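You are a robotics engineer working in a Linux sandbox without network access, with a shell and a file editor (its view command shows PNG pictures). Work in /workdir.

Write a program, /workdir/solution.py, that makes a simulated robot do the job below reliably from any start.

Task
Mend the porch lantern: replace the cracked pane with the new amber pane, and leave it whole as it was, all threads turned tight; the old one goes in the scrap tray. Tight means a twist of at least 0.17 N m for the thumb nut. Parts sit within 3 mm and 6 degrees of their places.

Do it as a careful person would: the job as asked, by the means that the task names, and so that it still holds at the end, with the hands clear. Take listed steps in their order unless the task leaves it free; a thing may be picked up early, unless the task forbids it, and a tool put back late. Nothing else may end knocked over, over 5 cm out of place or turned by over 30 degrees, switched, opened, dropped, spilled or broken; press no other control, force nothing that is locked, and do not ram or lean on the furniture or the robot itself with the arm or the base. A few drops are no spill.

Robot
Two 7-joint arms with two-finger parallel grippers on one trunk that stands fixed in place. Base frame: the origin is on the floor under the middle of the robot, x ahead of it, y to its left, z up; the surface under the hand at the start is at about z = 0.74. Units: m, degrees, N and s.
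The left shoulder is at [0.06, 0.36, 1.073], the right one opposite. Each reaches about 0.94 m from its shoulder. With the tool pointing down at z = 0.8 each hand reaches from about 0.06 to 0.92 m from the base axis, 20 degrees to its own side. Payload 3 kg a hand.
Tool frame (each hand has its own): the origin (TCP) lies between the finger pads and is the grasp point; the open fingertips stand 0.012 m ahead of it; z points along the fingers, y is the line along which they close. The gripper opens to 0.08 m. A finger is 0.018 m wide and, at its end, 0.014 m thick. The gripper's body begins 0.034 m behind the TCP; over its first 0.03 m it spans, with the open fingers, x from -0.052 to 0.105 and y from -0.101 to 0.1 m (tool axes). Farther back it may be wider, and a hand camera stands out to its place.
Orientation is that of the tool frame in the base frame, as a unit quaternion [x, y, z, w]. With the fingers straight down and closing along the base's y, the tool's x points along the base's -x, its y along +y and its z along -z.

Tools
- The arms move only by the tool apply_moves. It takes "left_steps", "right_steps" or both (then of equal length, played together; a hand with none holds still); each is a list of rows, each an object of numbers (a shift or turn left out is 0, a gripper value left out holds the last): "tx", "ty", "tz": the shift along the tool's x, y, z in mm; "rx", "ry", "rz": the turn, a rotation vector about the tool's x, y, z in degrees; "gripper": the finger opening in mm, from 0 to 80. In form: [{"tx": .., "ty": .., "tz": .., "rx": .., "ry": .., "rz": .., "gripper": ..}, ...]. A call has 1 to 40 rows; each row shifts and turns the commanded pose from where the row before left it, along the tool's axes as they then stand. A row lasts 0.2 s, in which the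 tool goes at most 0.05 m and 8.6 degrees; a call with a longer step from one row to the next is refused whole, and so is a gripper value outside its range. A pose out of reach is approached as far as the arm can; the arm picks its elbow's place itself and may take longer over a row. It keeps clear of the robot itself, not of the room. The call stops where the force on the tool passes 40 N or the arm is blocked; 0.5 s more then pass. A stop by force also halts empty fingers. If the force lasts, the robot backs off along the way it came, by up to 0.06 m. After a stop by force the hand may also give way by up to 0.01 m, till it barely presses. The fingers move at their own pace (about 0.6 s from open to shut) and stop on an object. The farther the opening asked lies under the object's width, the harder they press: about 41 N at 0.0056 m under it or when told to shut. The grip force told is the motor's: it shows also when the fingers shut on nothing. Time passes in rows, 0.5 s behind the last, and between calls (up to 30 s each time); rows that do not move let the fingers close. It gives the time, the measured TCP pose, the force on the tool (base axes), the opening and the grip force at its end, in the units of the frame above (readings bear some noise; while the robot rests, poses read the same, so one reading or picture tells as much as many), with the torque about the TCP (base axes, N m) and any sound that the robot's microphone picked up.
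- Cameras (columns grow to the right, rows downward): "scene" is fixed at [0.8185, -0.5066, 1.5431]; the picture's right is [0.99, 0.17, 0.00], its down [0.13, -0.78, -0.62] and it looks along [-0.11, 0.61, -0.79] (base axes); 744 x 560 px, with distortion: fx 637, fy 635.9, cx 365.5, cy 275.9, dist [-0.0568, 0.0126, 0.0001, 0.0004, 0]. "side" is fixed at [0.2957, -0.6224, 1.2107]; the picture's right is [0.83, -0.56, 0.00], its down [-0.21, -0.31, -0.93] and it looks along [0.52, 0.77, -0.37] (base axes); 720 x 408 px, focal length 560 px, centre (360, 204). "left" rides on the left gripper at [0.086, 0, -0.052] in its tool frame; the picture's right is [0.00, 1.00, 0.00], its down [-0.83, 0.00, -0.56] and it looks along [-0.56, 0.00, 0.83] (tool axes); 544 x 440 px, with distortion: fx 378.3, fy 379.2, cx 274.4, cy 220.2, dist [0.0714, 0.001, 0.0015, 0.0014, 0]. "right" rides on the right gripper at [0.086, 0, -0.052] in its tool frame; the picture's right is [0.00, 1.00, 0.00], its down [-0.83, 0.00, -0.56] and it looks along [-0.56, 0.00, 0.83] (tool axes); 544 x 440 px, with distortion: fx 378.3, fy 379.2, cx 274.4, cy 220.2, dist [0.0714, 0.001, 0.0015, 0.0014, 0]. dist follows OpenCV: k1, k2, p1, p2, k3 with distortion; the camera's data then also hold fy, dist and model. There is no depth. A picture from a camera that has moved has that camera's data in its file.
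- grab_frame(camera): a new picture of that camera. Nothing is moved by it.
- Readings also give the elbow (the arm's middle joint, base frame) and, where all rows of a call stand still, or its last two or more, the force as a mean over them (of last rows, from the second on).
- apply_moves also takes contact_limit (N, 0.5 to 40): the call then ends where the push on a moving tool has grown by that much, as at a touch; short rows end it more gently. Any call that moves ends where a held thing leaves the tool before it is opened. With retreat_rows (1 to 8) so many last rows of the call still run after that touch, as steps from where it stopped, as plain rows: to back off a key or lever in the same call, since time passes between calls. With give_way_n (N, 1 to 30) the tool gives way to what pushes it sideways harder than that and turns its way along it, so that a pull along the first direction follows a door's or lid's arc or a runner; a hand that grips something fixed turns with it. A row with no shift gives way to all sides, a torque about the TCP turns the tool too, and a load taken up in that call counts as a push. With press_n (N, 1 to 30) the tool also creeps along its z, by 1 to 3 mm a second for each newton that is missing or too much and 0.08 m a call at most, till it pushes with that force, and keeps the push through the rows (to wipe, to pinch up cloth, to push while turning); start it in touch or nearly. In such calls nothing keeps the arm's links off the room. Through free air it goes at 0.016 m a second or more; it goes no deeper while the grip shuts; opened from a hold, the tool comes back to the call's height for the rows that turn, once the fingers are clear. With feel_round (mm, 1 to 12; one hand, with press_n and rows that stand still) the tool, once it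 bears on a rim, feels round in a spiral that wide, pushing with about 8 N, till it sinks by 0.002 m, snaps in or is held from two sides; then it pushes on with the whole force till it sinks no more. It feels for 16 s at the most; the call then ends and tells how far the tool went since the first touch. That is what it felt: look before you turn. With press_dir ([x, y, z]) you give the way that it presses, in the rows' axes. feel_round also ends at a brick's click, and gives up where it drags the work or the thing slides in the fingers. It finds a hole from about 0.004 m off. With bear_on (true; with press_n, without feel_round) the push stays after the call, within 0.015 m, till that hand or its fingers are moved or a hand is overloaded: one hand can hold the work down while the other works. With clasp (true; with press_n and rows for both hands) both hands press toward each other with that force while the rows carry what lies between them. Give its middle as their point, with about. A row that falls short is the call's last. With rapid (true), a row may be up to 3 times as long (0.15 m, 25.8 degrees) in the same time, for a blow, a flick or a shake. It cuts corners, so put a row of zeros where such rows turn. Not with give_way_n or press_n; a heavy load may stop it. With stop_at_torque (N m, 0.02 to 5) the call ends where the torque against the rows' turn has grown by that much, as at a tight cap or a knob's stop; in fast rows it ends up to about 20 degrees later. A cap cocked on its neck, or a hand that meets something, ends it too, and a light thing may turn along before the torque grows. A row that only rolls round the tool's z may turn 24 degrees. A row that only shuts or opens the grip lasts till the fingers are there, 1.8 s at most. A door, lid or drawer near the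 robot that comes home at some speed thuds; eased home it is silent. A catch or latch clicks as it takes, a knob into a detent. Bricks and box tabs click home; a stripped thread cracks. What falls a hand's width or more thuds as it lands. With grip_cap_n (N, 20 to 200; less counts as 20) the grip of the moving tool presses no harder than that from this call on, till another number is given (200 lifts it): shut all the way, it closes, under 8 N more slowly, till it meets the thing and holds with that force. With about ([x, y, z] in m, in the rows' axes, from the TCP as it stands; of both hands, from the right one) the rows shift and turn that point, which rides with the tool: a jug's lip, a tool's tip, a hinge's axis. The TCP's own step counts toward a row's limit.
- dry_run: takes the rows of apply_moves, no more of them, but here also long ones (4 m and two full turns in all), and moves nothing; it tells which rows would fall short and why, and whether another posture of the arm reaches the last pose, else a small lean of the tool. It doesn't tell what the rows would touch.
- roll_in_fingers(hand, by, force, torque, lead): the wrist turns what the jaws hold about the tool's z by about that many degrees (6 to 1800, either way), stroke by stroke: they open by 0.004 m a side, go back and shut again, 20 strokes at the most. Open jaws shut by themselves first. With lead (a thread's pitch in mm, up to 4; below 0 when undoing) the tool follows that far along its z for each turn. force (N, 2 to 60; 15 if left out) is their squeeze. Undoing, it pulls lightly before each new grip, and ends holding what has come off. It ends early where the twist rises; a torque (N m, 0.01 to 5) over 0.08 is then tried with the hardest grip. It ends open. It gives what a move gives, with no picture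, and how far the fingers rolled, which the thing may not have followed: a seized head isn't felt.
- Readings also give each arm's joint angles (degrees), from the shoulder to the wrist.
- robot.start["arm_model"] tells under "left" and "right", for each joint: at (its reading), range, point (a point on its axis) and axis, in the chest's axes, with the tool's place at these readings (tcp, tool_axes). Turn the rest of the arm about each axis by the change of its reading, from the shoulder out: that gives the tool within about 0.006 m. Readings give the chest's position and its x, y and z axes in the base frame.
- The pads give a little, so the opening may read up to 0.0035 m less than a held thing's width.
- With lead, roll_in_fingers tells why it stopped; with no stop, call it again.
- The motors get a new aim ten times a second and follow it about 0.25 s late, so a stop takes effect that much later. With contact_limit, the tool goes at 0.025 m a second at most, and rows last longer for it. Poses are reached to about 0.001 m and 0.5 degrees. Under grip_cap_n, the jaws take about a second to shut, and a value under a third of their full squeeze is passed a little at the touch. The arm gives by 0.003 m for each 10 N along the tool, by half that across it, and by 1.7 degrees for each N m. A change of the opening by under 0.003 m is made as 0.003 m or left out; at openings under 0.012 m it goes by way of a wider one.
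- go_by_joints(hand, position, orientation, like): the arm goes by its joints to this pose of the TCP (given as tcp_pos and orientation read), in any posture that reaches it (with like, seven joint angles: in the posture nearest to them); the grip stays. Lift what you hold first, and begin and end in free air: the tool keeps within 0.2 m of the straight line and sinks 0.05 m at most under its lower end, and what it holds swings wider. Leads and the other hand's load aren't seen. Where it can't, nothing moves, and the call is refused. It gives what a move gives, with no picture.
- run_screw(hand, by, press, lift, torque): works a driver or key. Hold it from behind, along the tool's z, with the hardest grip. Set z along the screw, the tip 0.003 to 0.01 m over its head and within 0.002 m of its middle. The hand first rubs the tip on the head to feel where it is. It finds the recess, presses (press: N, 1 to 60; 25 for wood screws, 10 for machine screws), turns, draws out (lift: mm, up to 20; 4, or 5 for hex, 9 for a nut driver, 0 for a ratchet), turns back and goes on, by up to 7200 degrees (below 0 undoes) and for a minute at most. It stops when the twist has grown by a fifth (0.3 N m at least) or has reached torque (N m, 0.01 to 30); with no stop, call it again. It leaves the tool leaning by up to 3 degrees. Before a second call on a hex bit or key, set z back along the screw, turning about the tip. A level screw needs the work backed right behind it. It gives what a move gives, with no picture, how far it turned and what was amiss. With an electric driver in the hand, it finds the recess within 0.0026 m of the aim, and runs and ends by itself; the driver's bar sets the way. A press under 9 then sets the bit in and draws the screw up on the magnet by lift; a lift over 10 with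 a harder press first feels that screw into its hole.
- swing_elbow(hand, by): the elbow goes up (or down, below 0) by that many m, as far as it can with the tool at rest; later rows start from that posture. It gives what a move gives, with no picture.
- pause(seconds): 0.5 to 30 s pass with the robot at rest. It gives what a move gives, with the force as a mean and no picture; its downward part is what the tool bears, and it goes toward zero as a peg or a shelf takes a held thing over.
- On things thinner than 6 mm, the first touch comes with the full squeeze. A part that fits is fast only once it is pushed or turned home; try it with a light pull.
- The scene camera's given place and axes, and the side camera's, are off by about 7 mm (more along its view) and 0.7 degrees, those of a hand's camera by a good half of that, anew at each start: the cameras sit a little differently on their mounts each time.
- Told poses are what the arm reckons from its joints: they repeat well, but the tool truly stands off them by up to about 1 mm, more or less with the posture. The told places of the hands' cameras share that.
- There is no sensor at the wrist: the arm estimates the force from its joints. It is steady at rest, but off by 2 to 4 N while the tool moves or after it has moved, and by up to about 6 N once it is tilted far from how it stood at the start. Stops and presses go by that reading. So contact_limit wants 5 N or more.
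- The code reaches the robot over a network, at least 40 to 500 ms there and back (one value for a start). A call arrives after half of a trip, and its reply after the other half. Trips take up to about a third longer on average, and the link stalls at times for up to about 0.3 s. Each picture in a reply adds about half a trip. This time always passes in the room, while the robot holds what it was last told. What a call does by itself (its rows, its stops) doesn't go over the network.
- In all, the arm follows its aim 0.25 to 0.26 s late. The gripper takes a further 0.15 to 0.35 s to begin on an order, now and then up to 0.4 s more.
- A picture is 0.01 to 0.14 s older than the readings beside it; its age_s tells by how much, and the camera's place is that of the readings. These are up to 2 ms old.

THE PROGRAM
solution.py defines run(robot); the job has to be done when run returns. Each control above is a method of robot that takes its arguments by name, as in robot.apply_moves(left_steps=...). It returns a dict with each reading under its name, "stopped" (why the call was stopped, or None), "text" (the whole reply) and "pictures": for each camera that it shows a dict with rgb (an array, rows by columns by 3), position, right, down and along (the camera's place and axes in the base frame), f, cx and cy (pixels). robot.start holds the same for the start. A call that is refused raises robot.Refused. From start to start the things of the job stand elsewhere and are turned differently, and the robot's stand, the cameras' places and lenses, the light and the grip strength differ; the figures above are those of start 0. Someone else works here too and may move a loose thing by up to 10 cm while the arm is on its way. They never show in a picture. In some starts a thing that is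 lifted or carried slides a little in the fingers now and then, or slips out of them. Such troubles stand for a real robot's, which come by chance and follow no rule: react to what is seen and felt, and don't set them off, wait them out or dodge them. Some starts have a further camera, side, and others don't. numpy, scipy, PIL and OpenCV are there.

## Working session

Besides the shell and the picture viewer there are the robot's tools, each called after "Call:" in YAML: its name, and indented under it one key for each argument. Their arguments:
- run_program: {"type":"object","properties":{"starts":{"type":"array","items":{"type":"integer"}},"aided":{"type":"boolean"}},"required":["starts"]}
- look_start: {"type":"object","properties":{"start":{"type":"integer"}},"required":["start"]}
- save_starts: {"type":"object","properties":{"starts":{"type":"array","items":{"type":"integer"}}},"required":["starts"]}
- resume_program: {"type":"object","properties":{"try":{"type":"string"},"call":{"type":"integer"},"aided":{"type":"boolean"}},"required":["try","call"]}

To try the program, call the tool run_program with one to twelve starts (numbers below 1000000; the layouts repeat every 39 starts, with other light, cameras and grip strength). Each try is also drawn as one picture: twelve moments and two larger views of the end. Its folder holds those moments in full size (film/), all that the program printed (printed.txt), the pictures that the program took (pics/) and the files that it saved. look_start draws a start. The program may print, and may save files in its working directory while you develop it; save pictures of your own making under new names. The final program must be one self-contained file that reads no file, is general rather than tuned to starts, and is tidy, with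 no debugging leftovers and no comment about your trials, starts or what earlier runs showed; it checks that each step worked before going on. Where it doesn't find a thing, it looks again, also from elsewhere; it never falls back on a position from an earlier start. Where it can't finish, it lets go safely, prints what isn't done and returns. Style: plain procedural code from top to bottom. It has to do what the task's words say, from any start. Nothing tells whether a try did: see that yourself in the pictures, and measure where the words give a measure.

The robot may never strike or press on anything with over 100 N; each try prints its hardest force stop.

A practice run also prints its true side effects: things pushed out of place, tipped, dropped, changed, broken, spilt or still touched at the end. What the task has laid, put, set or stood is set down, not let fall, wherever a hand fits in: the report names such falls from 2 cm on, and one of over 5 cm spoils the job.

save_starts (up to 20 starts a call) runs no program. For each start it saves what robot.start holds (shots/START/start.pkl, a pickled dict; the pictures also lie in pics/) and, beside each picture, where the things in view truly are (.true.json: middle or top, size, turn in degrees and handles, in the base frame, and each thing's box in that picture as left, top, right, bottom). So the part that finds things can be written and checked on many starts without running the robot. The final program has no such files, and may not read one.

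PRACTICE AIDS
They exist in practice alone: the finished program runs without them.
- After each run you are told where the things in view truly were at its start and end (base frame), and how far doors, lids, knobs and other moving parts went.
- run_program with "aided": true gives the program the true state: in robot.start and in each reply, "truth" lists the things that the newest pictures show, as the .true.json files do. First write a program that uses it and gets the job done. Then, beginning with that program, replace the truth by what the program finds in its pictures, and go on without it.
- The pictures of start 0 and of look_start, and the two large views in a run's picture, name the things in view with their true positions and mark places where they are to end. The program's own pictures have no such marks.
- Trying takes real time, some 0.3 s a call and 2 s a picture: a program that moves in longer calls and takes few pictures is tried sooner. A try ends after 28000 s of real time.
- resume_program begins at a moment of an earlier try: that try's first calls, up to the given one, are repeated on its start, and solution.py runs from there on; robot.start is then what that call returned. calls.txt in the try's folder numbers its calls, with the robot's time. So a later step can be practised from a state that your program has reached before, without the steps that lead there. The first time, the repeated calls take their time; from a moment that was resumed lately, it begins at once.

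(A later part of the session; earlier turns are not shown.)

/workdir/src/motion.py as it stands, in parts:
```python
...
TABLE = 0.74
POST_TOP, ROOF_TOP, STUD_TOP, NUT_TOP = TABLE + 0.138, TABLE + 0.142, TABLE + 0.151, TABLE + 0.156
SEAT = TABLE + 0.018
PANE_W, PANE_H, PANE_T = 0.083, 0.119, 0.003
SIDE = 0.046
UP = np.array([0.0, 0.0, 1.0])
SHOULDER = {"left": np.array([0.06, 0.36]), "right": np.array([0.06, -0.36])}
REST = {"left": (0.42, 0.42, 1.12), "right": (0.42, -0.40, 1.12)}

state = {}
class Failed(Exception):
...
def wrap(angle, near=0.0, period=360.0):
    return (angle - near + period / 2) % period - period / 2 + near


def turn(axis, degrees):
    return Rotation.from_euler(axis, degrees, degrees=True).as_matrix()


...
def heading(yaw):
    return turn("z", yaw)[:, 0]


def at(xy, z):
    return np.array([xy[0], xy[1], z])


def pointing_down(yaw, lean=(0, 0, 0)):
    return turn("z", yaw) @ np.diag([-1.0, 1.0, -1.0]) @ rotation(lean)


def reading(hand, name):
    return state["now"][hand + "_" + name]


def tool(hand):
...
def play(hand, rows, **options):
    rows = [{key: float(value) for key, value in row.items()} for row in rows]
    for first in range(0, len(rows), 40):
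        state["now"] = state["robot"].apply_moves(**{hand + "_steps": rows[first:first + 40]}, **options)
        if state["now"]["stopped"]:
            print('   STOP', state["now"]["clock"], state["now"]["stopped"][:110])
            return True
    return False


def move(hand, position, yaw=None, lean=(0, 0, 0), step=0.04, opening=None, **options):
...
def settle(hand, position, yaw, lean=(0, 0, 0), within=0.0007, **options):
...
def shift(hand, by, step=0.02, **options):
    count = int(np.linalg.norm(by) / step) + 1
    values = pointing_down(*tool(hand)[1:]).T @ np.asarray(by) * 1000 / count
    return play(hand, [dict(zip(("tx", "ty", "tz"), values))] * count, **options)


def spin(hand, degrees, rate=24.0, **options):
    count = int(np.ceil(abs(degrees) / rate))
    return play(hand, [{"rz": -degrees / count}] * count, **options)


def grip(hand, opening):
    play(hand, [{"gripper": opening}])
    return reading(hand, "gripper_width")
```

```bash
cd /workdir; f(){ grep -v "STOP.*changed by as much" $1 | sed -e 's/stopped in row//' -e 's/; the commanded.*//' | cut -c1-300; }; f runs/014_start3/printed.txt | head -64; echo; f runs/014_start6/printed.txt | head -62
```

```text
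lifted t24 p[0.6783, 0.0452, 0.9213] y0 Fz-7.5 w0.033 | roof d[-0.3, 0.8, -11.3] y-90 t0 
carried t27 p[0.4576, 0.0148, 0.9249] y0 Fz-7.3 w0.033 | roof d[0.4, 0.2, -11.9] y-90 t0 
loose t75 p[0.4118, 0.0599, 0.8977] y-182 Fz15.3 w0.0227 
nut up t152 p[0.4108, 0.0598, 0.9199] y58 Fz0.1 w0.0231 | nut d[0.2, 0.2, -8.9] y11 t0 | roof d[48.2, -44.8, -14.9] y-88 t0 
nut over t157 p[0.3977, -0.184, 0.775] y0 Fz-0.7 w0.0231 | nut d[1.3, 0.0, -9.0] y-47 t0 
nut down t159 p[0.398, -0.1845, 0.7555] y-0 Fz0.5 w0.0231 
loose t178 p[0.5069, -0.0291, 0.8969] y-182 Fz13.0 w0.0216 
nut up t254 p[0.5057, -0.0287, 0.9193] y58 Fz0.0 w0.0229 | nut d[1.3, 0.7, -9.3] y11 t0 | roof d[-48.7, 41.7, -14.3] y-85 t0 
nut over t259 p[0.4767, -0.1856, 0.7755] y-0 Fz-0.6 w0.0229 | nut d[1.3, 0.6, -9.5] y-47 t0 
nut down t261 p[0.4782, -0.1851, 0.7559] y-0 Fz0.5 w0.0229 
roof up t276 p[0.4568, 0.0138, 0.9362] y5 Fz-0.9 w0.033 | roof d[0.2, 0.2, -11.2] y-85 t0 
roof over t281 p[0.4282, 0.2645, 0.8109] y-0 Fz-1.4 w0.033 | roof d[-0.2, 0.5, -11.9] y-90 t1 
roof down t283 p[0.4287, 0.265, 0.7784] y-0 Fz-1.4 w0.033 
old gripped t302 p[0.4107, 0.01, 0.8595] y95 Fz-0.3 w0.0024 | pane d[0.3, 0.0, -42.5] y-85 t0 
old out t307 p[0.4105, 0.0101, 1.0046] y95 Fz-0.1 w0.0022 | pane d[0.5, -1.1, -59.6] y-85 t0 | frame d[46.5, 2.9, -189.6] y-85 t0 
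old over t310 p[0.7084, -0.1896, 1.0001] y90 Fz-0.4 w0.0022 | pane d[0.6, -2.4, -59.1] y-90 t0 | tray d[-0.4, -0.4, -248.1] y-90 t0 
old touch t316 p[0.7452, -0.1894, 0.8586] y90 Fz6.5 w0.0022 
old open t318 p[0.745, -0.1891, 0.8586] y90 Fz0.5 w0.07 | pane d[0.0, -0.9, -63.6] y-90 t31 
lay 40 t320 p[0.734, -0.1906, 0.8343] y90 Fz0.4 w0.07 | pane d[9.0, -0.4, -47.3] y-90 t45 
lay 50 t321 p[0.7207, -0.1894, 0.8241] y90 Fz1.1 w0.07 | pane d[16.3, -1.6, -44.1] y-90 t54 
lay 60 t323 p[0.7082, -0.1901, 0.8068] y90 Fz1.4 w0.07 | pane d[22.8, -0.9, -36.8] y-90 t65 
lay 70 t324 p[0.6998, -0.19, 0.7876] y90 Fz0.1 w0.07 | pane d[27.2, -1.0, -29.6] y-90 t78 
lay 78 t326 p[0.6947, -0.1904, 0.7721] y90 Fz0.8 w0.07 | pane d[30.3, -0.6, -27.1] y-90 t90 
off t327 p[0.6871, -0.1907, 0.7718] y90 Fz0.4 w0.07 | pane d[37.9, -0.3, -26.8] y-90 t90 
laid t333 p[0.6613, -0.1899, 0.9631] y0 Fz-0.7 w0.07 | pane d[63.7, -1.1, -218.1] y-90 t90 | tray d[46.7, -0.1, -211.1] y-90 t0 
new gripped True t344 p[0.7229, 0.1734, 0.85] y35 Fz1.1 w0.0024 | pane d[-0.9, 2.6, -43.0] y35 t3 
new up t346 p[0.7234, 0.1718, 0.8905] y35 Fz0.4 w0.002 | pane d[-2.4, 3.2, -63.5] y35 t3 | stand d[-3.4, 6.2, -135.5] y35 t0 
new over t352 p[0.3389, 0.0152, 1.021] y-90 Fz-0.4 w0.002 | pane d[0.1, 0.8, -63.0] y-90 t0 
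slot t353 p[0.4114, 0.0154, 1.0234] y-90 Fz0.3 w0.002 | pane d[0.6, 0.6, -63.4] y-90 t1 | frame d[61.6, -12.4, -208.4] y-74 t0 
try 1.5 0 0 True t356 p[0.4304, -0.0112, 1.0011] y-74 Fz0.3 w0.002 
   FEEL ['the left tool went since the first touch: [0.0006, 0.0072, -0.0039]']
felt t374 p[0.4317, -0.0036, 0.9967] y-75 Fz5.2 w0.002 | pane d[1.3, -4.4, -62.7] y-75 t5 | frame d[39.3, 8.6, -181.7] y-75 t0 
try -2 0 0 True t379 p[0.4249, -0.008, 0.9972] y-75 Fz1.0 w0.002 
   FEEL ['the left tool went since the first touch: [0.0002, 0.0002, -0.0018]']
felt t396 p[0.4251, -0.0076, 0.9951] y-75 Fz6.3 w0.002 | pane d[2.9, -5.4, -61.1] y-75 t6 | frame d[45.9, 12.6, -180.1] y-75 t0 
try 0 -2 0 True t400 p[0.4268, -0.0091, 0.9956] y-75 Fz0.8 w0.002 
   FEEL ['the left tool went since the first touch: [0.0029, -0.0028, -0.001]']
felt t418 p[0.4297, -0.0121, 0.9945] y-75 Fz8.9 w0.002 | pane d[1.3, -7.9, -61.5] y-75 t9 | frame d[42.3, 13.1, -176.5] y-75 t2 
try 1.5 -1.5 0 True t423 p[0.4284, -0.01, 0.9952] y-75 Fz0.5 w0.002 
   FEEL ['the left tool went since the first touch: [0.0011, -0.0006, -0.0019]']
felt t440 p[0.4296, -0.0107, 0.9934] y-74 Fz7.2 w0.0022 | pane d[1.4, -9.3, -60.4] y-74 t10 | frame d[41.4, 12.7, -176.4] y-74 t1 
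try 0 0 2 True t446 p[0.4267, -0.0099, 0.9936] y-72 Fz0.8 w0.002 
   FEEL ['the left tool went since the first touch: [-0.0031, -0.0008, -0.0015]']
felt t463 p[0.4236, -0.0107, 0.9921] y-73 Fz8.2 w0.002 | pane d[4.4, -9.3, -60.1] y-73 t11 | frame d[47.4, 11.7, -175.1] y-74 t1 
try 0 0 0 True t470 p[0.4268, -0.0111, 0.9927] y-74 Fz1.4 w0.002 
   FEEL ['the left tool went since the first touch: [-0.0016, -0.0017, -0.0008]']
felt t488 p[0.4251, -0.0127, 0.9919] y-75 Fz8.1 w0.002 | pane d[4.9, -10.3, -59.9] y-75 t12 | frame d[45.9, 12.7, -174.9] y-73 t2 
in True t489 p[0.4249, -0.0125, 0.9921] y-75 Fz3.0 w0.002 | pane d[4.1, -11.5, -60.1] y-75 t13 | frame d[45.1, 14.5, -177.1] y-73 t0 
roof held t506 p[0.4291, 0.2654, 0.9604] y0 Fz-3.0 w0.033 | roof d[-0.1, 0.6, -11.4] y-90 t0 
roof over t508 p[0.4587, 0.0152, 0.9589] y0 Fz-2.3 w0.033 | roof d[0.3, -0.2, -10.9] y-90 t1 | frame d[11.3, -13.2, -143.9] y-73 t0 
roof try 1.5 0 t513 p[0.4712, 0.0018, 0.9157] y17 Fz0.7 w0.033 | roof d[-0.2, 0.2, -10.7] y-73 t0 | frame d[-0.2, 0.2, -100.7] y-73 t0 
roof try 0 -2 t518 p[0.4701, 0.0004, 0.9159] y17 Fz-1.8 w0.033 | roof d[-0.1, 0.6, -10.9] y-73 t0 | frame d[0.9, 0.6, -100.9] y-73 t0 
roof try -2.5 0 t524 p[0.4676, 0.002, 0.9287] y17 Fz-0.3 w0.033 | roof d[0.4, 0.0, -10.7] y-73 t0 | frame d[3.4, -1.0, -113.7] y-73 t0 
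   FEEL ['the left tool went since the first touch: [0.0013, -0.0001, -0.013]', ' 3 (left hand): it sank and bears again, or is held from two sides
felt t528 p[0.4685, 0.0018, 0.9158] y17 Fz-1.5 w0.033 | roof d[0.5, 0.2, -10.8] y-73 t0 | frame d[0.5, 0.2, -100.8] y-73 t0 
roof try 0 0 t534 p[0.4694, 0.0021, 0.9158] y17 Fz-0.7 w0.033 | roof d[0.6, 0.9, -10.8] y-73 t0 | frame d[-0.4, -0.1, -100.8] y-73 t0 
roof t538 p[0.4539, 0.0149, 1.0001] y0 Fz0.5 w0.044 | frame d[15.1, -12.9, -185.1] y-73 t0 
nut gripped t548 p[0.3992, -0.1838, 0.7547] y0 Fz0.4 w0.0229 | nut d[-0.2, 0.8, -7.7] y-48 t0 
nut held t550 p[0.399, -0.184, 0.9499] y0 Fz-0.2 w0.0229 | nut d[-1.0, 0.0, -7.9] y-48 t0 
nut on stud 2.5 t557 p[0.529, -0.0287, 0.9057] y58 Fz1.0 w0.0229 | nut d[0.0, -0.3, -7.7] y11 t0 
nut on stud 1.5 t560 p[0.5277, -0.0283, 0.9053] y58 Fz1.3 w0.0229 | nut d[0.3, -0.7, -7.3] y10 t0 
nut on stud 0 t563 p[0.5269, -0.0283, 0.9028] y58 Fz0.9 w0.0229 | nut d[0.1, -0.7, -7.8] y10 t0 
stroke False t566 p[0.5258, -0.0284, 0.9022] y-230 Fz6.7 w0.0229 | nut d[1.2, -0.6, -8.2] y82 t0 
   STOP 586.0  7 (left hand): the torque grew by the amount asked

lifted t24 p[0.7783, 0.0959, 0.9244] y-0 Fz-6.8 w0.033 | roof d[-0.3, 0.1, -11.4] y-90 t0 
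carried t28 p[0.5582, 0.0635, 0.9213] y0 Fz-7.0 w0.033 | roof d[-0.2, 0.5, -11.3] y-89 t0 
loose t74 p[0.5127, 0.1086, 0.8989] y-182 Fz18.3 w0.023 
nut up t148 p[0.5124, 0.1094, 0.9194] y58 Fz-0.8 w0.0227 | nut d[-0.4, 0.6, -8.4] y-44 t0 | roof d[46.6, -45.4, -14.4] y-89 t0 
   STOP 150.9  8 (left hand): the held thing left the tool
nut over t153 p[0.4981, -0.1352, 0.7752] y0 Fz0.0 w0.0 | nut d[5.9, 82.2, -28.2] y-81 t0 
nut down t155 p[0.4976, -0.134, 0.7523] y0 Fz0.7 w0.0 
loose t174 p[0.6064, 0.0183, 0.9001] y-182 Fz16.1 w0.023 
nut up t251 p[0.6063, 0.0192, 0.9197] y58 Fz-1.2 w0.0224 | nut d[0.7, 0.8, -8.7] y-47 t0 | roof d[-48.3, 43.8, -14.7] y-87 t0 
nut over t256 p[0.5783, -0.1357, 0.7759] y-0 Fz1.0 w0.0224 | nut d[0.7, -0.3, -8.9] y-105 t1 
nut down t258 p[0.5776, -0.1353, 0.7554] y-0 Fz0.5 w0.0221 
roof up t272 p[0.5583, 0.0629, 0.9362] y3 Fz-2.7 w0.033 | roof d[-0.3, 0.1, -11.2] y-87 t0 
roof over t277 p[0.5278, 0.3148, 0.8097] y0 Fz-1.1 w0.033 | roof d[0.2, 0.2, -10.7] y-91 t1 
roof down t280 p[0.5286, 0.3145, 0.7781] y-0 Fz1.0 w0.033 
old gripped t297 p[0.5122, 0.0609, 0.8598] y93 Fz-1.7 w0.0026 | pane d[-1.2, 0.1, -42.8] y-87 t0 
old out t302 p[0.5126, 0.061, 1.0049] y93 Fz-2.1 w0.0026 | pane d[-0.6, 0.0, -42.9] y-87 t0 | frame d[44.4, 2.0, -189.9] y-87 t0 
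old over t305 p[0.808, -0.1397, 0.9991] y90 Fz-1.8 w0.0026 | pane d[0.0, 1.7, -42.1] y-90 t0 | tray d[0.0, -0.3, -247.1] y-90 t0 
old touch t311 p[0.8495, -0.1394, 0.8414] y90 Fz-0.9 w0.0026 
old open t312 p[0.8494, -0.1394, 0.8413] y90 Fz-0.9 w0.0704 | pane d[-6.4, 1.4, -46.3] y-90 t32 
lay 40 t314 p[0.8347, -0.1407, 0.839] y90 Fz-2.2 w0.0704 | pane d[3.3, 2.7, -48.0] y-89 t39 
lay 50 t315 p[0.8198, -0.1397, 0.8232] y90 Fz-0.8 w0.0704 | pane d[16.2, 1.7, -44.2] y-90 t55 
lay 60 t317 p[0.8084, -0.1402, 0.807] y90 Fz-0.9 w0.0704 | pane d[22.6, 2.2, -37.0] y-90 t66 
lay 70 t318 p[0.7992, -0.1394, 0.7879] y90 Fz-0.7 w0.0704 | pane d[27.8, 1.4, -30.9] y-90 t78 
lay 78 t320 p[0.7955, -0.1402, 0.7726] y90 Fz-0.2 w0.0704 | pane d[29.5, 2.2, -27.6] y-90 t90 
off t322 p[0.7875, -0.1403, 0.7727] y90 Fz-1.5 w0.0704 | pane d[37.5, 2.3, -27.7] y-90 t90 
laid t327 p[0.7603, -0.1387, 0.9638] y-0 Fz-1.7 w0.0704 | pane d[64.7, 0.7, -218.8] y-90 t90 | tray d[47.7, -1.3, -211.8] y-90 t0 
new gripped True t340 p[0.8309, 0.2594, 0.8491] y2 Fz1.2 w0.0026 | pane d[0.1, 2.6, -42.1] y2 t4 
new up t342 p[0.8316, 0.2577, 0.8893] y2 Fz-0.8 w0.0026 | pane d[-0.6, 3.3, -42.3] y2 t4 | stand d[-0.6, 7.3, -134.3] y2 t0 
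new over t347 p[0.4373, 0.0647, 1.019] y-90 Fz0.4 w0.0026 | pane d[-0.3, 0.3, -42.0] y-90 t0 
slot t348 p[0.5125, 0.0647, 1.0029] y-90 Fz0.4 w0.0026 | pane d[-0.5, 0.3, -41.9] y-90 t0 | frame d[44.5, -1.7, -187.9] y-87 t0 
try 1.5 0 0 False t357 p[0.5126, 0.0605, 0.9675] y-87 Fz0.1 w0.0026 
try -2 0 0 True t361 p[0.5094, 0.06, 0.9796] y-87 Fz1.3 w0.0026 
   FEEL ['the left tool went since the first touch: [0.0017, -0.0001, -0.08]']
felt t371 p[0.5113, 0.0599, 0.8995] y-87 Fz0.3 w0.0026 | pane d[-0.3, 1.1, -42.5] y-87 t1 | frame d[45.7, 3.1, -84.5] y-87 t0 
try 0 -2 0 True t378 p[0.5117, 0.0592, 0.9795] y-87 Fz1.9 w0.0026 
   FEEL ['the left tool went since the first touch: [-0.0031, -0.0029, -0.003]']
felt t395 p[0.5082, 0.0561, 0.9763] y-86 Fz6.6 w0.0026 | pane d[0.8, -2.1, -41.3] y-86 t5 | frame d[48.8, 5.9, -161.3] y-87 t0 
try 1.5 -1.5 0 True t402 p[0.5127, 0.0574, 0.9767] y-87 Fz1.7 w0.0026 
   FEEL ['the left tool went since the first touch: [0.0032, -0.0028, -0.0011]']
felt t420 p[0.5161, 0.0549, 0.9752] y-88 Fz7.0 w0.0026 | pane d[-1.1, -3.9, -41.2] y-88 t6 | frame d[41.9, 5.1, -159.2] y-85 t0 
try 0 0 2 True t424 p[0.5121, 0.0563, 0.9756] y-83 Fz0.2 w0.0026 
   FEEL ['the left tool went since the first touch: [-0.006, 0.0021, -0.0035]']
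felt t441 p[0.5063, 0.0584, 0.9722] y-82 Fz7.8 w0.0026 | pane d[1.7, -6.4, -41.2] y-82 t10 | frame d[50.7, 0.6, -157.2] y-85 t0 
try 0 0 0 True t447 p[0.5108, 0.055, 0.9744] y-85 Fz0.8 w0.0026 
   FEEL ['the left tool went since the first touch: [-0.0022, -0.0013, -0.0013]']
felt t464 p[0.509, 0.0541, 0.973] y-82 Fz6.7 w0.0026 | pane d[1.0, -5.1, -41.0] y-82 t8 | frame d[49.0, 2.9, -158.0] y-84 t0 
in True t466 p[0.5088, 0.0545, 0.9716] y-82 Fz-0.7 w0.0026 | pane d[1.2, -8.5, -39.6] y-82 t13 | frame d[49.2, 0.5, -156.6] y-84 t0 
roof held t480 p[0.529, 0.315, 0.9603] y-1 Fz-3.0 w0.033 | roof d[-1.0, 0.0, -11.3] y-91 t0 
roof over t483 p[0.5577, 0.0648, 0.9594] y-0 Fz-1.2 w0.033 | roof d[-0.7, 0.2, -11.4] y-90 t1 | frame d[-4.7, -26.8, -144.4] y-73 t0 
roof try 1.5 0 t488 p[0.5562, 0.0377, 0.9289] y17 Fz0.2 w0.033 | roof d[-0.2, 0.3, -10.9] y-73 t1 | frame d[-3.2, 0.3, -113.9] y-73 t0 
   FEEL ['the left tool went since the first touch: [-0.0023, -0.0003, -0.0131]', ' 3 (left hand): it sank and bears again, or is held from two sides
felt t492 p[0.5538, 0.0373, 0.9156] y17 Fz1.7 w0.033 | roof d[-0.8, 0.7, -10.6] y-73 t0 | frame d[-0.8, 0.7, -100.6] y-73 t0 
roof try 0 -2 t496 p[0.5544, 0.0355, 0.929] y17 Fz-2.0 w0.033 | roof d[-0.4, -0.5, -11.0] y-73 t0 | frame d[-1.4, 2.5, -114.0] y-73 t0 
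   FEEL ['the left tool went since the first touch: [-0.0009, 0.0014, -0.0129]', ' 3 (left hand): it sank and bears again, or is held from two sides
felt t500 p[0.5534, 0.0368, 0.9155] y17 Fz-0.8 w0.033 | roof d[-0.4, 0.2, -10.5] y-73 t0 | frame d[-0.4, 0.2, -100.5] y-73 t0 
roof try -2.5 0 t504 p[0.5513, 0.0379, 0.9157] y17 Fz-0.6 w0.033 | roof d[-0.3, 0.1, -10.7] y-73 t0 | frame d[-0.3, 0.1, -100.7] y-73 t0 
roof try 0 0 t508 p[0.5534, 0.0377, 0.9277] y17 Fz-1.5 w0.033 | roof d[-0.4, 0.3, -10.7] y-73 t0 | frame d[-1.4, 0.3, -112.7] y-73 t0 
   FEEL ['the left tool went since the first touch: [-0.0007, 0.0006, -0.0118]', ' 3 (left hand): it sank and bears again, or is held from two sides
felt t511 p[0.5526, 0.0385, 0.9155] y17 Fz0.4 w0.033 | roof d[-0.6, -0.5, -10.5] y-73 t0 | frame d[-0.6, -0.5, -100.5] y-73 t0 
roof t515 p[0.5545, 0.0643, 1.0008] y-0 Fz0.4 w0.0438 | frame d[-2.5, -26.3, -185.8] y-73 t0 
nut gripped t530 p[0.5781, -0.1353, 0.7552] y-0 Fz0.2 w0.0221 | nut d[-0.1, 0.3, -8.2] y-106 t0 
   STOP 531.9  5 (left hand): the held thing left the tool
```

```bash
cd /workdir; ls runs/014_start2/film; ls runs/014_start2/*.pkl | head -30 | xargs -n1 basename | tr '\n' ' '; sed -n 95,135p runs/014_start2/calls.txt | tr '\n' ';'; python - <<'E'
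import pickle,glob
for f in sorted(glob.glob('runs/014_start2/02[0-5]*.pkl')):
    d=pickle.load(open(f,'rb')); print(f,d['clock'],d['left_joint angles'],[(t['name'][-5:],t['centre'],t['yaw']) for t in d['truth'] if t['name'] in('lantern roof','thumb nut','pane stand')])
E
```

```text
00_0s.png
01_17s.png
02_54s.png
03_78s.png
04_119s.png
05_152s.png
06_220s.png
07_276s.png
08_388s.png
09_480s.png
10_638s.png
11_707s.png
001_survey.pkl 002_survey.pkl 003_floor.pkl 004_scene.pkl 005_cal.pkl 006_cal.pkl 007_cal.pkl 008_lantern.pkl 009_carry.pkl 010_carry.pkl 011_cal.pkl 012_cal.pkl 013_cal.pkl 014_cal.pkl 015_cal.pkl 016_cal.pkl 017_cal.pkl 018_cal.pkl 019_nut.pkl 020_nutheld.pkl 021_nutheld.pkl 022_nut.pkl 023_nutheld.pkl 024_nutheld.pkl 025_roof.pkl 026_roofheld.pkl 027_roofheld.pkl 028_tray.pkl 029_open.pkl 030_old.pkl 95 199.3 s apply_moves;96 206.0 s apply_moves;97 212.8 s apply_moves;98 219.5 s apply_moves;99 226.3 s apply_moves;100 233.1 s apply_moves;101 239.8 s apply_moves;102 244.2 s apply_moves;103 244.9 s apply_moves;104 246.1 s apply_moves;105 247.6 s apply_moves;106 247.7 s grab_frame;107 248.7 s apply_moves;108 251.0 s apply_moves;109 252.9 s apply_moves;110 253.0 s grab_frame;111 255.3 s apply_moves;112 256.3 s apply_moves;113 258.6 s apply_moves;114 260.7 s apply_moves;115 260.7 s grab_frame;116 265.5 s apply_moves;117 267.0 s apply_moves;118 267.7 s apply_moves;119 268.5 s apply_moves;120 269.3 s apply_moves;121 270.0 s apply_moves;122 270.8 s apply_moves;123 271.5 s apply_moves;124 272.3 s apply_moves;125 273.1 s apply_moves;126 274.4 s apply_moves;127 276.0 s apply_moves;128 276.0 s grab_frame;129 276.8 s apply_moves;130 280.4 s apply_moves;131 282.1 s apply_moves;132 282.2 s grab_frame;133 284.4 s apply_moves;134 285.7 s apply_moves;135 288.0 s apply_moves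;runs/014_start2/020_nutheld.pkl 147.2 [29.3, 16.9, 9.8, 120.3, -4.0, 43.2, 99.6] [(' roof', [0.558, -0.05, 0.905], -90.0), ('b nut', [0.511, -0.004, 0.912], -9.0), ('b nut', [0.605, -0.095, 0.889], -90.0), ('stand', [0.672, 0.108, 0.755], 5.0)]
runs/014_start2/021_nutheld.pkl 152.2 [42.9, 61.2, 16.9, 69.4, -18.7, 52.0, 63.0] [(' roof', [0.558, -0.05, 0.905], -90.0), ('b nut', [0.497, -0.251, 0.766], -67.0), ('b nut', [0.605, -0.095, 0.889], -90.0), ('stand', [0.672, 0.108, 0.755], 5.0)]
runs/014_start2/022_nut.pkl 160.7 [17.3, 42.5, 33.3, 78.8, -24.1, 66.0, -36.5] [(' roof', [0.558, -0.05, 0.905], -90.0), ('b nut', [0.497, -0.25, 0.747], -67.0), ('b nut', [0.605, -0.095, 0.889], -90.0), ('stand', [0.672, 0.108, 0.755], 5.0)]
runs/014_start2/023_nutheld.pkl 247.6 [35.0, 37.6, 6.1, 86.7, -4.5, 56.0, 100.4] [(' roof', [0.668, -0.103, 0.905], 128.0), ('b nut', [0.497, -0.25, 0.747], -67.0), ('b nut', [0.605, -0.095, 0.911], 2.0), ('stand', [0.672, 0.108, 0.755], 5.0)]
runs/014_start2/024_nutheld.pkl 252.9 [45.2, 78.7, 12.4, 34.7, -13.3, 67.3, 52.8] [(' roof', [0.668, -0.103, 0.905], 128.0), ('b nut', [0.497, -0.25, 0.747], -67.0), ('b nut', [0.578, -0.25, 0.767], -56.0), ('stand', [0.672, 0.108, 0.755], 5.0)]
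runs/014_start2/025_roof.pkl 260.7 [39.5, 19.7, 0.3, 102.6, -0.1, 57.5, 39.7] [(' roof', [0.668, -0.103, 0.905], 128.0), ('b nut', [0.497, -0.25, 0.747], -67.0), ('b nut', [0.577, -0.249, 0.747], -56.0), ('stand', [0.672, 0.108, 0.755], 5.0)]
```

View /workdir/runs/014_start2/film.png

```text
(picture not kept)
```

```bash
cd /workdir; cat > src/job.py <<'E'


def look(hand, point, yaw, height, opening=None, angle=28.0):
    back = height * np.tan(np.radians(angle)) - 0.086
    travel(hand, point + (height - 0.052) * UP - back * heading(yaw), yaw, opening=opening)
    return picture(hand)


def travel(hand, position, yaw, step=0.04, opening=None, over=0.96):
    here, yaw_now, _ = tool(hand)
    height = max(here[2], position[2], over)
    if here[2] < height - 0.005 and move(hand, at(here, height), yaw_now, step=step):
        return True
    if move(hand, at(position, height), yaw, step=step, opening=opening):
        return True
    return position[2] < height - 0.005 and move(hand, position, yaw, step=step, contact_limit=15)


def rest(hand):
    travel(hand, np.array(REST[hand]), 0.0)


def holding(hand, least):
    return reading(hand, "gripper_width") > least


def take(hand, position, yaw, lean=(0, 0, 0), above=0.03):
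    back = pointing_down(yaw, lean)[:, 2] * above
    if not settle(hand, position - back, yaw, lean) or move(hand, position, yaw, lean, contact_limit=10):
        return 0.0
    return grip(hand, 0)


def let_go(hand, opening, rise=0.04):
    grip(hand, opening)
    shift(hand, rise * UP)


def stud_place(lantern, corner):
    return at(lantern, 0) + turn("z", lantern[2]) @ np.array([-SIDE, SIDE, 0]) * corner


def find_lantern(hand, roofed=True):
    x, y, yaw = state["lantern"]
    for view_yaw, height in ((0, 0.17), (0, 0.3), (-50, 0.25), (50, 0.25), (0, 0.2)):
        view = look(hand, at((x, y), ROOF_TOP), view_yaw, height)
        found = see_roof(view, (x, y), POST_TOP) if roofed else see_frame(view, (x, y))
        if found is not None:
            if np.hypot(found[0] - x, found[1] - y) > 0.02 or height > 0.2:
                view = look(hand, at(found, ROOF_TOP), 0, 0.17)
                found = see_roof(view, found, POST_TOP) if roofed else see_frame(view, found)
        if found is not None:
            state["lantern"] = np.array([found[0], found[1], wrap(found[2], yaw, 180)])
            return state["lantern"]
    raise Failed("the lantern is not to be seen")


def move_lantern(hand, goal, lift=0.007):
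    for attempt in range(6):
        lantern = find_lantern(hand)
        swing = wrap(goal[2] - lantern[2])
        if np.linalg.norm(lantern[:2] - goal[:2]) < 0.002 and abs(swing) < 2:
            return
        grip(hand, 64)
        if 0.028 < take(hand, at(lantern, KNOB), -swing / 2, above=0.035) < 0.037:
            shift(hand, lift * UP, step=0.004)
            if not move(hand, at(goal, KNOB + lift), swing / 2, step=0.015):
                settle(hand, at(goal, KNOB + lift), swing / 2)
            note('lantern', hand, 'lantern roof')
            shift(hand, -lift * UP, step=0.003)
            here, yaw, _ = tool(hand)
            state["lantern"] = np.array([here[0], here[1], lantern[2] + yaw + swing / 2])
        let_go(hand, 64)
    raise Failed("the lantern could not be moved")


def unscrew(corner):
    hand = "left"
    lantern = find_lantern(hand)
    view = look(hand, at(stud_place(lantern, corner), NUT_TOP), -90, 0.12, opening=34)
    nut = see_nut(view, at(stud_place(lantern, corner), NUT_TOP))
    height = NUT_GRIP
    take(hand, at(nut, height), TURNS[0], above=0.015)
    shift(hand, -0.003 * UP)
    spin(hand, 72, rate=4)
    note('loose', hand, 'lantern roof', cam='scene')
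    grip(hand, 31)
    spin(hand, -72)
    for stroke in range(10):
        move(hand, at(nut, height), TURNS[0])
        grip(hand, 0)
        spin(hand, TURNS[1] - TURNS[0], stop_at_torque=0.25)
        note(f'u{stroke}', hand, 'thumb nut', 'lantern roof', cam='scene')
        grip(hand, 31)
        height = min(height + 0.0005, TABLE + 0.1635)
        if stroke < 9:
            spin(hand, TURNS[0] - tool(hand)[1])
    settle(hand, at(nut, height), tool(hand)[1])
    grip(hand, 0)
    shift(hand, 0.016 * UP, step=0.004)
    note('nut up', hand, 'thumb nut', 'lantern roof')


def park_nut(place):
    hand = "left"
    if travel(hand, at(place, TABLE + 0.035), 0, step=0.03, over=0.925) or not holding(hand, 0.018):
        note('NUT LOST', hand, 'thumb nut')
        return False
    move(hand, at(place, TABLE + 0.008), 0, contact_limit=8)
    let_go(hand, 40)
    return True


def fetch_nut(place):
    hand = "left"
    for attempt in range(5):
        view = look(hand, at(place, TABLE), 0, 0.3, opening=50)
        nut = see_nut(view, at(place, TABLE + 0.014))
        if nut is None:
            view = look(hand, at(state["lantern"], TABLE), -90, 0.45, opening=50)
            nut = see_nut(view, at(place, TABLE + 0.014))
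        view = look(hand, nut, 0, 0.13)
        place = nut = see_nut(view, nut)
        first = take(hand, at(nut, TABLE + 0.015), -45, above=0.02)
        grip(hand, 34)
        spin(hand, 90)
        second = grip(hand, 0)
        note(f'nut gripped {first} {second}', hand, 'thumb nut')
        if not move(hand, at(nut, 0.96), 45, step=0.03) and holding(hand, 0.018):
            return
        note('NUT LOST', hand, 'thumb nut')
    raise Failed("a nut could not be picked up")


def take_roof(roof, level):
    hand = "left"
    grip(hand, 64)
    yaw = wrap(roof[2], 0, 90)
    return 0.028 < take(hand, at(roof, level + KNOB - POST_TOP), yaw, above=0.035) < 0.037


def roof_off(place):
    hand = "left"
    take_roof(find_lantern(hand), POST_TOP)
    shift(hand, 0.02 * UP, step=0.005)
    note('roof up', hand, 'lantern roof')
    travel(hand, at(place, TABLE + 0.065), tool(hand)[1], step=0.03)
    note('roof over', hand, 'lantern roof')
    move(hand, at(place, TABLE + 0.03), tool(hand)[1], contact_limit=8)
    let_go(hand, 64)


def find_tray(guess):
    view = look("right", at(guess, TABLE), 0, 0.33, angle=30)
    return see_tray(view, guess)


def scrap_pane(tray_guess):
    hand = "right"
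    tray = find_tray(tray_guess)
    lantern = find_lantern(hand, roofed=False)
    yaw = wrap(lantern[2] + 90, 90)
    slot = at(lantern, POST_TOP) - SIDE * heading(lantern[2])
    view = look(hand, slot, yaw, 0.15, opening=24)
    lantern = see_frame(view, lantern)
    slot = at(lantern, SEAT + PANE_H) - SIDE * heading(lantern[2])
    take(hand, slot - 0.017 * UP, yaw)
    note('old gripped', hand, 'cracked pane')
    shift(hand, 0.175 * UP, step=0.008)
    note('old out', hand, 'cracked pane', 'lantern frame')
    ahead = heading(wrap(tray[2], 0, 180))
    yaw, lean = wrap(tray[2], 0, 180) + 90, np.array([15.0, 0, 0])
    move(hand, at(slot + (0.05, -0.2, 0), 1.035), yaw, step=0.03)
    view = picture(hand)
    length = held_pane(view)[2]
    note('old held', hand, 'cracked pane')
    move(hand, at(tray, 1.0), yaw, step=0.03)
    tray = see_tray(picture(hand), tray)
    if pointing_down(yaw, lean)[:, 2] @ ahead < 0:
        lean = -lean
    along = pointing_down(yaw, lean)[:, 2]
    across = np.cos(np.radians(15)) * ahead + np.sin(np.radians(15)) * UP
    foot = at(tray, TABLE + 0.004) + 0.068 * ahead
    settle(hand, foot - length * along + 0.03 * UP, yaw, lean, step=0.03)
    move(hand, foot - length * along - 0.002 * UP, yaw, lean, contact_limit=8)
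    grip(hand, 70)
    for slope in np.radians([40, 50, 60, 70, 78]):
        top = foot + PANE_H * (np.cos(slope) * UP - np.sin(slope) * ahead)
        move(hand, top + 0.033 * across + 0.006 * along, yaw, lean, step=0.006)
        if slope > 1.2:
            note('lay', hand, 'cracked pane')
    shift(hand, -0.008 * ahead, step=0.002)
    shift(hand, 0.08 * UP)
    look(hand, at(tray, TABLE), 0, 0.28)
    note('laid', hand, 'cracked pane', 'scrap tray')


def take_new_pane(guess):
    hand = "left"
    view = look(hand, at(guess, TABLE + 0.06), 0, 0.35, opening=30, angle=30)
    top, yaw, lean = see_new_pane(view, guess)
    view = look(hand, top, yaw, 0.15, angle=34)
    top, yaw, lean = see_new_pane(view, top)
    along = pointing_down(yaw, lean)[:, 2]
    take(hand, top + 0.022 * along, yaw, lean, above=0.04)
    note('new gripped', hand, 'amber pane')
    shift(hand, -0.06 * along, step=0.008)
    note('new up', hand, 'amber pane', 'pane stand')
    move(hand, at(top - (0.02, 0, 0), 1.04), yaw, step=0.03)


def regrip_pane(place, yaw, length):
    hand = "left"
    travel(hand, at(place, TABLE + length + 0.012), yaw, step=0.03, over=1.04)
    move(hand, at(place, TABLE + length - 0.003), yaw, contact_limit=8)
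    grip(hand, 12)
    settle(hand, at(place, TABLE + PANE_H - 0.02), yaw)
    grip(hand, 0)
    note('regrip', hand, 'amber pane')
    shift(hand, 0.18 * UP)


def glaze(clear):
    hand = "left"
    for attempt in range(5):
        lantern = state["lantern"]
        yaw = wrap(lantern[2] - 90, -90)
        travel(hand, at(clear, 1.04), yaw, step=0.03)
        held = held_pane(picture(hand))
        note('new held', hand, 'amber pane')
        if attempt:
            regrip_pane(clear, yaw, held[2])
            held = held_pane(picture(hand))
        for height in (STUD_TOP + 0.01, POST_TOP + 0.004):
            for repeat in range(2):
                slot = at(lantern, height) - SIDE * heading(lantern[2])
                yaw = wrap(lantern[2] - 90, -90)
                settle(hand, slot - pointing_down(yaw) @ held, yaw, within=0.0004)
                if repeat == 0:
                    lantern = state["lantern"] = see_frame(picture(hand), lantern)
        z = tool(hand)[0][2]
        shift(hand, -0.006 * UP, step=0.002)
        before = tool(hand)[0][2]
        wiggle = [(0, 1), (0, -1), (0, -1), (0, 1), (1, 1), (0, -1), (0, -1), (-1, 0), (-1, 0), (0, 1), (0, 1), (1, -1)]
        play(hand, [{"tx": 1.0 * a, "ty": 1.6 * b} for a, b in wiggle for _ in range(1)])
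        after = tool(hand)[0][2]
        stuck = shift(hand, -0.012 * UP, contact_limit=7)
        note(f'insert {attempt} {(z-before)*1000:.1f} {(z-after)*1000:.1f} stuck {stuck}', hand, 'amber pane', 'lantern frame')
        if not stuck:
            low = max(SEAT + held[2] - 0.002, STUD_TOP - 0.032)
            shift(hand, (low - tool(hand)[0][2]) * UP, contact_limit=12)
            note('in', hand, 'amber pane', 'lantern frame')
            let_go(hand, 24)
            return
        shift(hand, 0.04 * UP, step=0.008)
    raise Failed("the new pane would not go into its slots")


def roof_on(place):
    hand = "left"
    lantern = find_lantern(hand, roofed=False)
    note('glazed', hand, 'amber pane', grab=False)
    view = look(hand, at(place, TABLE), 0, 0.25)
    roof = see_roof(view, place, TABLE)
    take_roof(roof, TABLE)
    travel(hand, at(lantern, 0.96), 0, step=0.03)
    offset, twist = held_roof(picture(hand))
    note('roof held', hand, 'lantern roof')
    yaw = wrap(lantern[2] - twist, 0, 180)
    goal = at(lantern, POST_TOP) - pointing_down(yaw) @ offset
    settle(hand, goal + 0.018 * UP, yaw, within=0.0005)
    move(hand, goal - 0.004 * UP, yaw, contact_limit=8)
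    if tool(hand)[0][2] > goal[2] + 0.004:
        feel(hand, 4)
    note('roof on', hand, 'lantern roof', 'lantern frame')
    let_go(hand, 64)


def screw_on(corner):
    hand = "left"
    lantern = find_lantern(hand)
    stud = at(stud_place(lantern, corner), STUD_TOP)
    stud = see_stud(look(hand, stud, 0, 0.12), stud)
    note('nut held', hand, 'thumb nut', grab=False)
    settle(hand, at(stud, STUD_TOP + 0.022), TURNS[1], within=0.0005)
    move(hand, at(stud, STUD_TOP + 0.006), TURNS[1], contact_limit=8)
    note('nut on', hand, 'thumb nut')
    if tool(hand)[0][2] > STUD_TOP + 0.0135:
        feel(hand, 3)
        note('nut felt', hand, 'thumb nut')
        stud = tool(hand)[0]
    height = tool(hand)[0][2]
    for stroke in range(16):
        shift(hand, -0.002 * UP)
        stopped = spin(hand, TURNS[0] - TURNS[1], stop_at_torque=0.22)
        note(f's{stroke}', hand, 'thumb nut', 'lantern roof', cam='scene')
        grip(hand, 31)
        height = max(height - 0.0008, NUT_GRIP)
        move(hand, at(stud, height))
        spin(hand, TURNS[1] - tool(hand)[1])
        move(hand, at(stud, height), TURNS[1])
        grip(hand, 0)
        if stopped:
            shift(hand, -0.003 * UP)
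            stopped = spin(hand, -90, rate=3, stop_at_torque=0.3)
            note(f'slow {stopped}', hand, 'thumb nut', 'lantern roof', cam='scene')
            grip(hand, 31)
            move(hand, at(stud, height))
            if stopped or stroke > 7:
                break
            move(hand, at(stud, height), TURNS[1])
            grip(hand, 0)
    let_go(hand, 31)


def mend():
    travel("right", np.array([0.52, -0.28, 1.15]), 0)
    picture("right")
    travel("left", np.array([0.55, 0.12, 1.15]), 0)
    home = see_roof(picture("left"), (0.73, 0.05), POST_TOP)
    travel("left", np.array([0.42, 0.42, 1.2]), -90)
    picture("left")
    state["lantern"] = home
    work = np.array([home[0] - 0.22, np.clip(home[1] - 0.03, -0.05, 0.07), home[2]])
    carrier = min(SHOULDER, key=lambda hand: np.linalg.norm(SHOULDER[hand] - home[:2]))
    rest("right")
    move_lantern(carrier, work)
    rest("left")
    for yaw in (-30, 30, 90, 140):
        look("right", at(work, ROOF_TOP), yaw, 0.2)
    rest("right")
    for yaw in (30, -30, -90, -150):
        look("left", at(work, ROOF_TOP), yaw, 0.2)
    nut_places = {1: work[:2] + (-0.07, -0.2), -1: work[:2] + (0.0, -0.2)}
    roof_place = work[:2] + (-0.03, 0.25)
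    for corner in (1, -1):
        unscrew(corner)
        park_nut(nut_places[corner])
    roof_off(roof_place)
    rest("left")
    scrap_pane(home[:2] + (0.03, -0.22))
    rest("right")
    take_new_pane(home[:2] + (0.0, 0.16))
    glaze(work[:2] + (-0.13, 0.0))
    roof_on(roof_place)
    for corner in (1, -1):
        fetch_nut(nut_places[corner])
        screw_on(corner)
    if carrier != "left":
        rest("left")
    move_lantern(carrier, home)
    rest(carrier)


def run(robot):
    state.update(robot=robot, now=robot.start)
    try:
        mend()
    except Exception as trouble:
        import traceback
        print("Not done:", traceback.format_exc()[-600:])
    print("DONE", state["now"]["clock"])
E
python - <<'E'
s=open('src/motion.py').read()
s=s.replace("SIDE = 0.046\n","SIDE = 0.046\nKNOB, NUT_GRIP = TABLE + 0.176, TABLE + 0.1615\nTURNS = (-230.0, 58.0)\n")
s=s.replace("""print('   STOP', state["now"]["clock"], state["now"]["stopped"][:110])""","""log('   STOP', state["now"]["clock"], state["now"]["stopped"].replace('stopped in ','').split(';')[0][:90])""")
open('src/motion.py','w').write(s)
E
cat > dev/truthsee.py <<'E'

import pickle, sys
def log(*a):
    with open('log.txt','a') as f: print(*a,file=f)
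def picture(c,name=None):
    r=state['robot'].grab_frame(camera=c); state['n']=state.get('n',0)+1
    f=sys._getframe(1)
    while f.f_code.co_name in('look','note'): f=f.f_back
    if c!='scene': pickle.dump({**state['now'],**r},open(f"{state['n']:03d}_{name or f.f_code.co_name}.pkl",'wb'))
    state['last']=r; r['hand']=c
    return r
def truth(r,name): return [t for t in r.get('truth',[]) if t['name']==name and 'centre' in t]
def near(r,name,p):
    ts=truth(r,name)
    return min(ts,key=lambda t:np.linalg.norm(np.array(t['centre'])[:len(p)]-p)) if ts else None
def note(tag,h,*names,cam=None,grab=True):
    r=picture(cam or h,'n_'+tag.replace(' ','_')[:10]) if grab else state['last']
    p,y,l=tool(h); ts=[near(r,n,p) for n in names]
    log(f"{tag} t{state['now']['clock']:.0f} p{np.round(p,4).tolist()} y{y:.0f} Fz{reading(h,'wrist_force')[2]} w{reading(h,'gripper_width')}",*[f"| {t['name'].split()[-1]} d{np.round((np.array(t['centre'])-p)*1000,1).tolist()} y{t['yaw']:.0f} t{t['tilt']}" if t else '| none' for t in ts], [l for l in state['now']['text'].split('\n') if 'sound' in l] or '')
def feel(h,mm,n=8):
    state['now']=state['robot'].apply_moves(**{h+'_steps':[{}]*3},press_n=n,feel_round=mm)
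    log('   FEEL',[l[:150] for l in state['now']['text'].split('\n') if not l.startswith(('left','right','chest','clock'))])
def xyy(t): return None if t is None else np.array([t['centre'][0],t['centre'][1],wrap(t['yaw']+90)])
def see_roof(v,g,level): return xyy(near(v,'lantern roof',np.array(g[:2])))
def see_frame(v,g):
    t=near(v,'lantern frame',np.array(g[:2]))
    if t is None: log('no frame'); return state['lantern']
    return xyy(t)
def see_nut(v,g):
    ts=[t for t in truth(v,'thumb nut') if abs(t['centre'][2]-g[2])<0.05]
    if not ts: return None
    t=min(ts,key=lambda t:np.linalg.norm(t['centre']-g)); log('nut',t['centre'],t['tilt']); return np.array(t['centre'])+0.007*UP
def see_stud(v,g):
    t=near(v,'lantern frame',g[:2]) or near(v,'lantern roof',g[:2]); L=xyy(t)
    return at(min((stud_place(L,c) for c in(1,-1)),key=lambda s:np.linalg.norm(s[:2]-g[:2])),STUD_TOP)
def see_tray(v,g):
    t=near(v,'scrap tray',np.array(g[:2])); log('tray',t and t['centre']); return g if t is None else xyy(t)
def see_new_pane(v,g):
    t=[t for t in truth(v,'amber pane') if 0.8<t['centre'][2]<0.812][0]; y=wrap(t['yaw'],0,180); lean=np.array([-3.,0,0]); log('new pane',t['centre'],t['yaw'])
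    return t['centre']-0.0595*pointing_down(y,lean)[:,2],y,lean
def held_pane(v):
    h=v['hand']; p,y,l=tool(h); t=near(v,'cracked pane' if h=='right' else 'amber pane',p); o=pointing_down(y,l).T@(t['centre']-p)
    return np.array([o[0],0,o[2]+0.0595])
def held_roof(v):
    p,y,l=tool('left'); t=near(v,'lantern roof',p)
    return pointing_down(y,l).T@(t['centre']-p-0.027*UP), t['yaw']+90-y
E
cat src/motion.py dev/truthsee.py src/job.py > solution.py; python -c "import ast;ast.parse(open('solution.py').read())"
```

```text
(no output)
```

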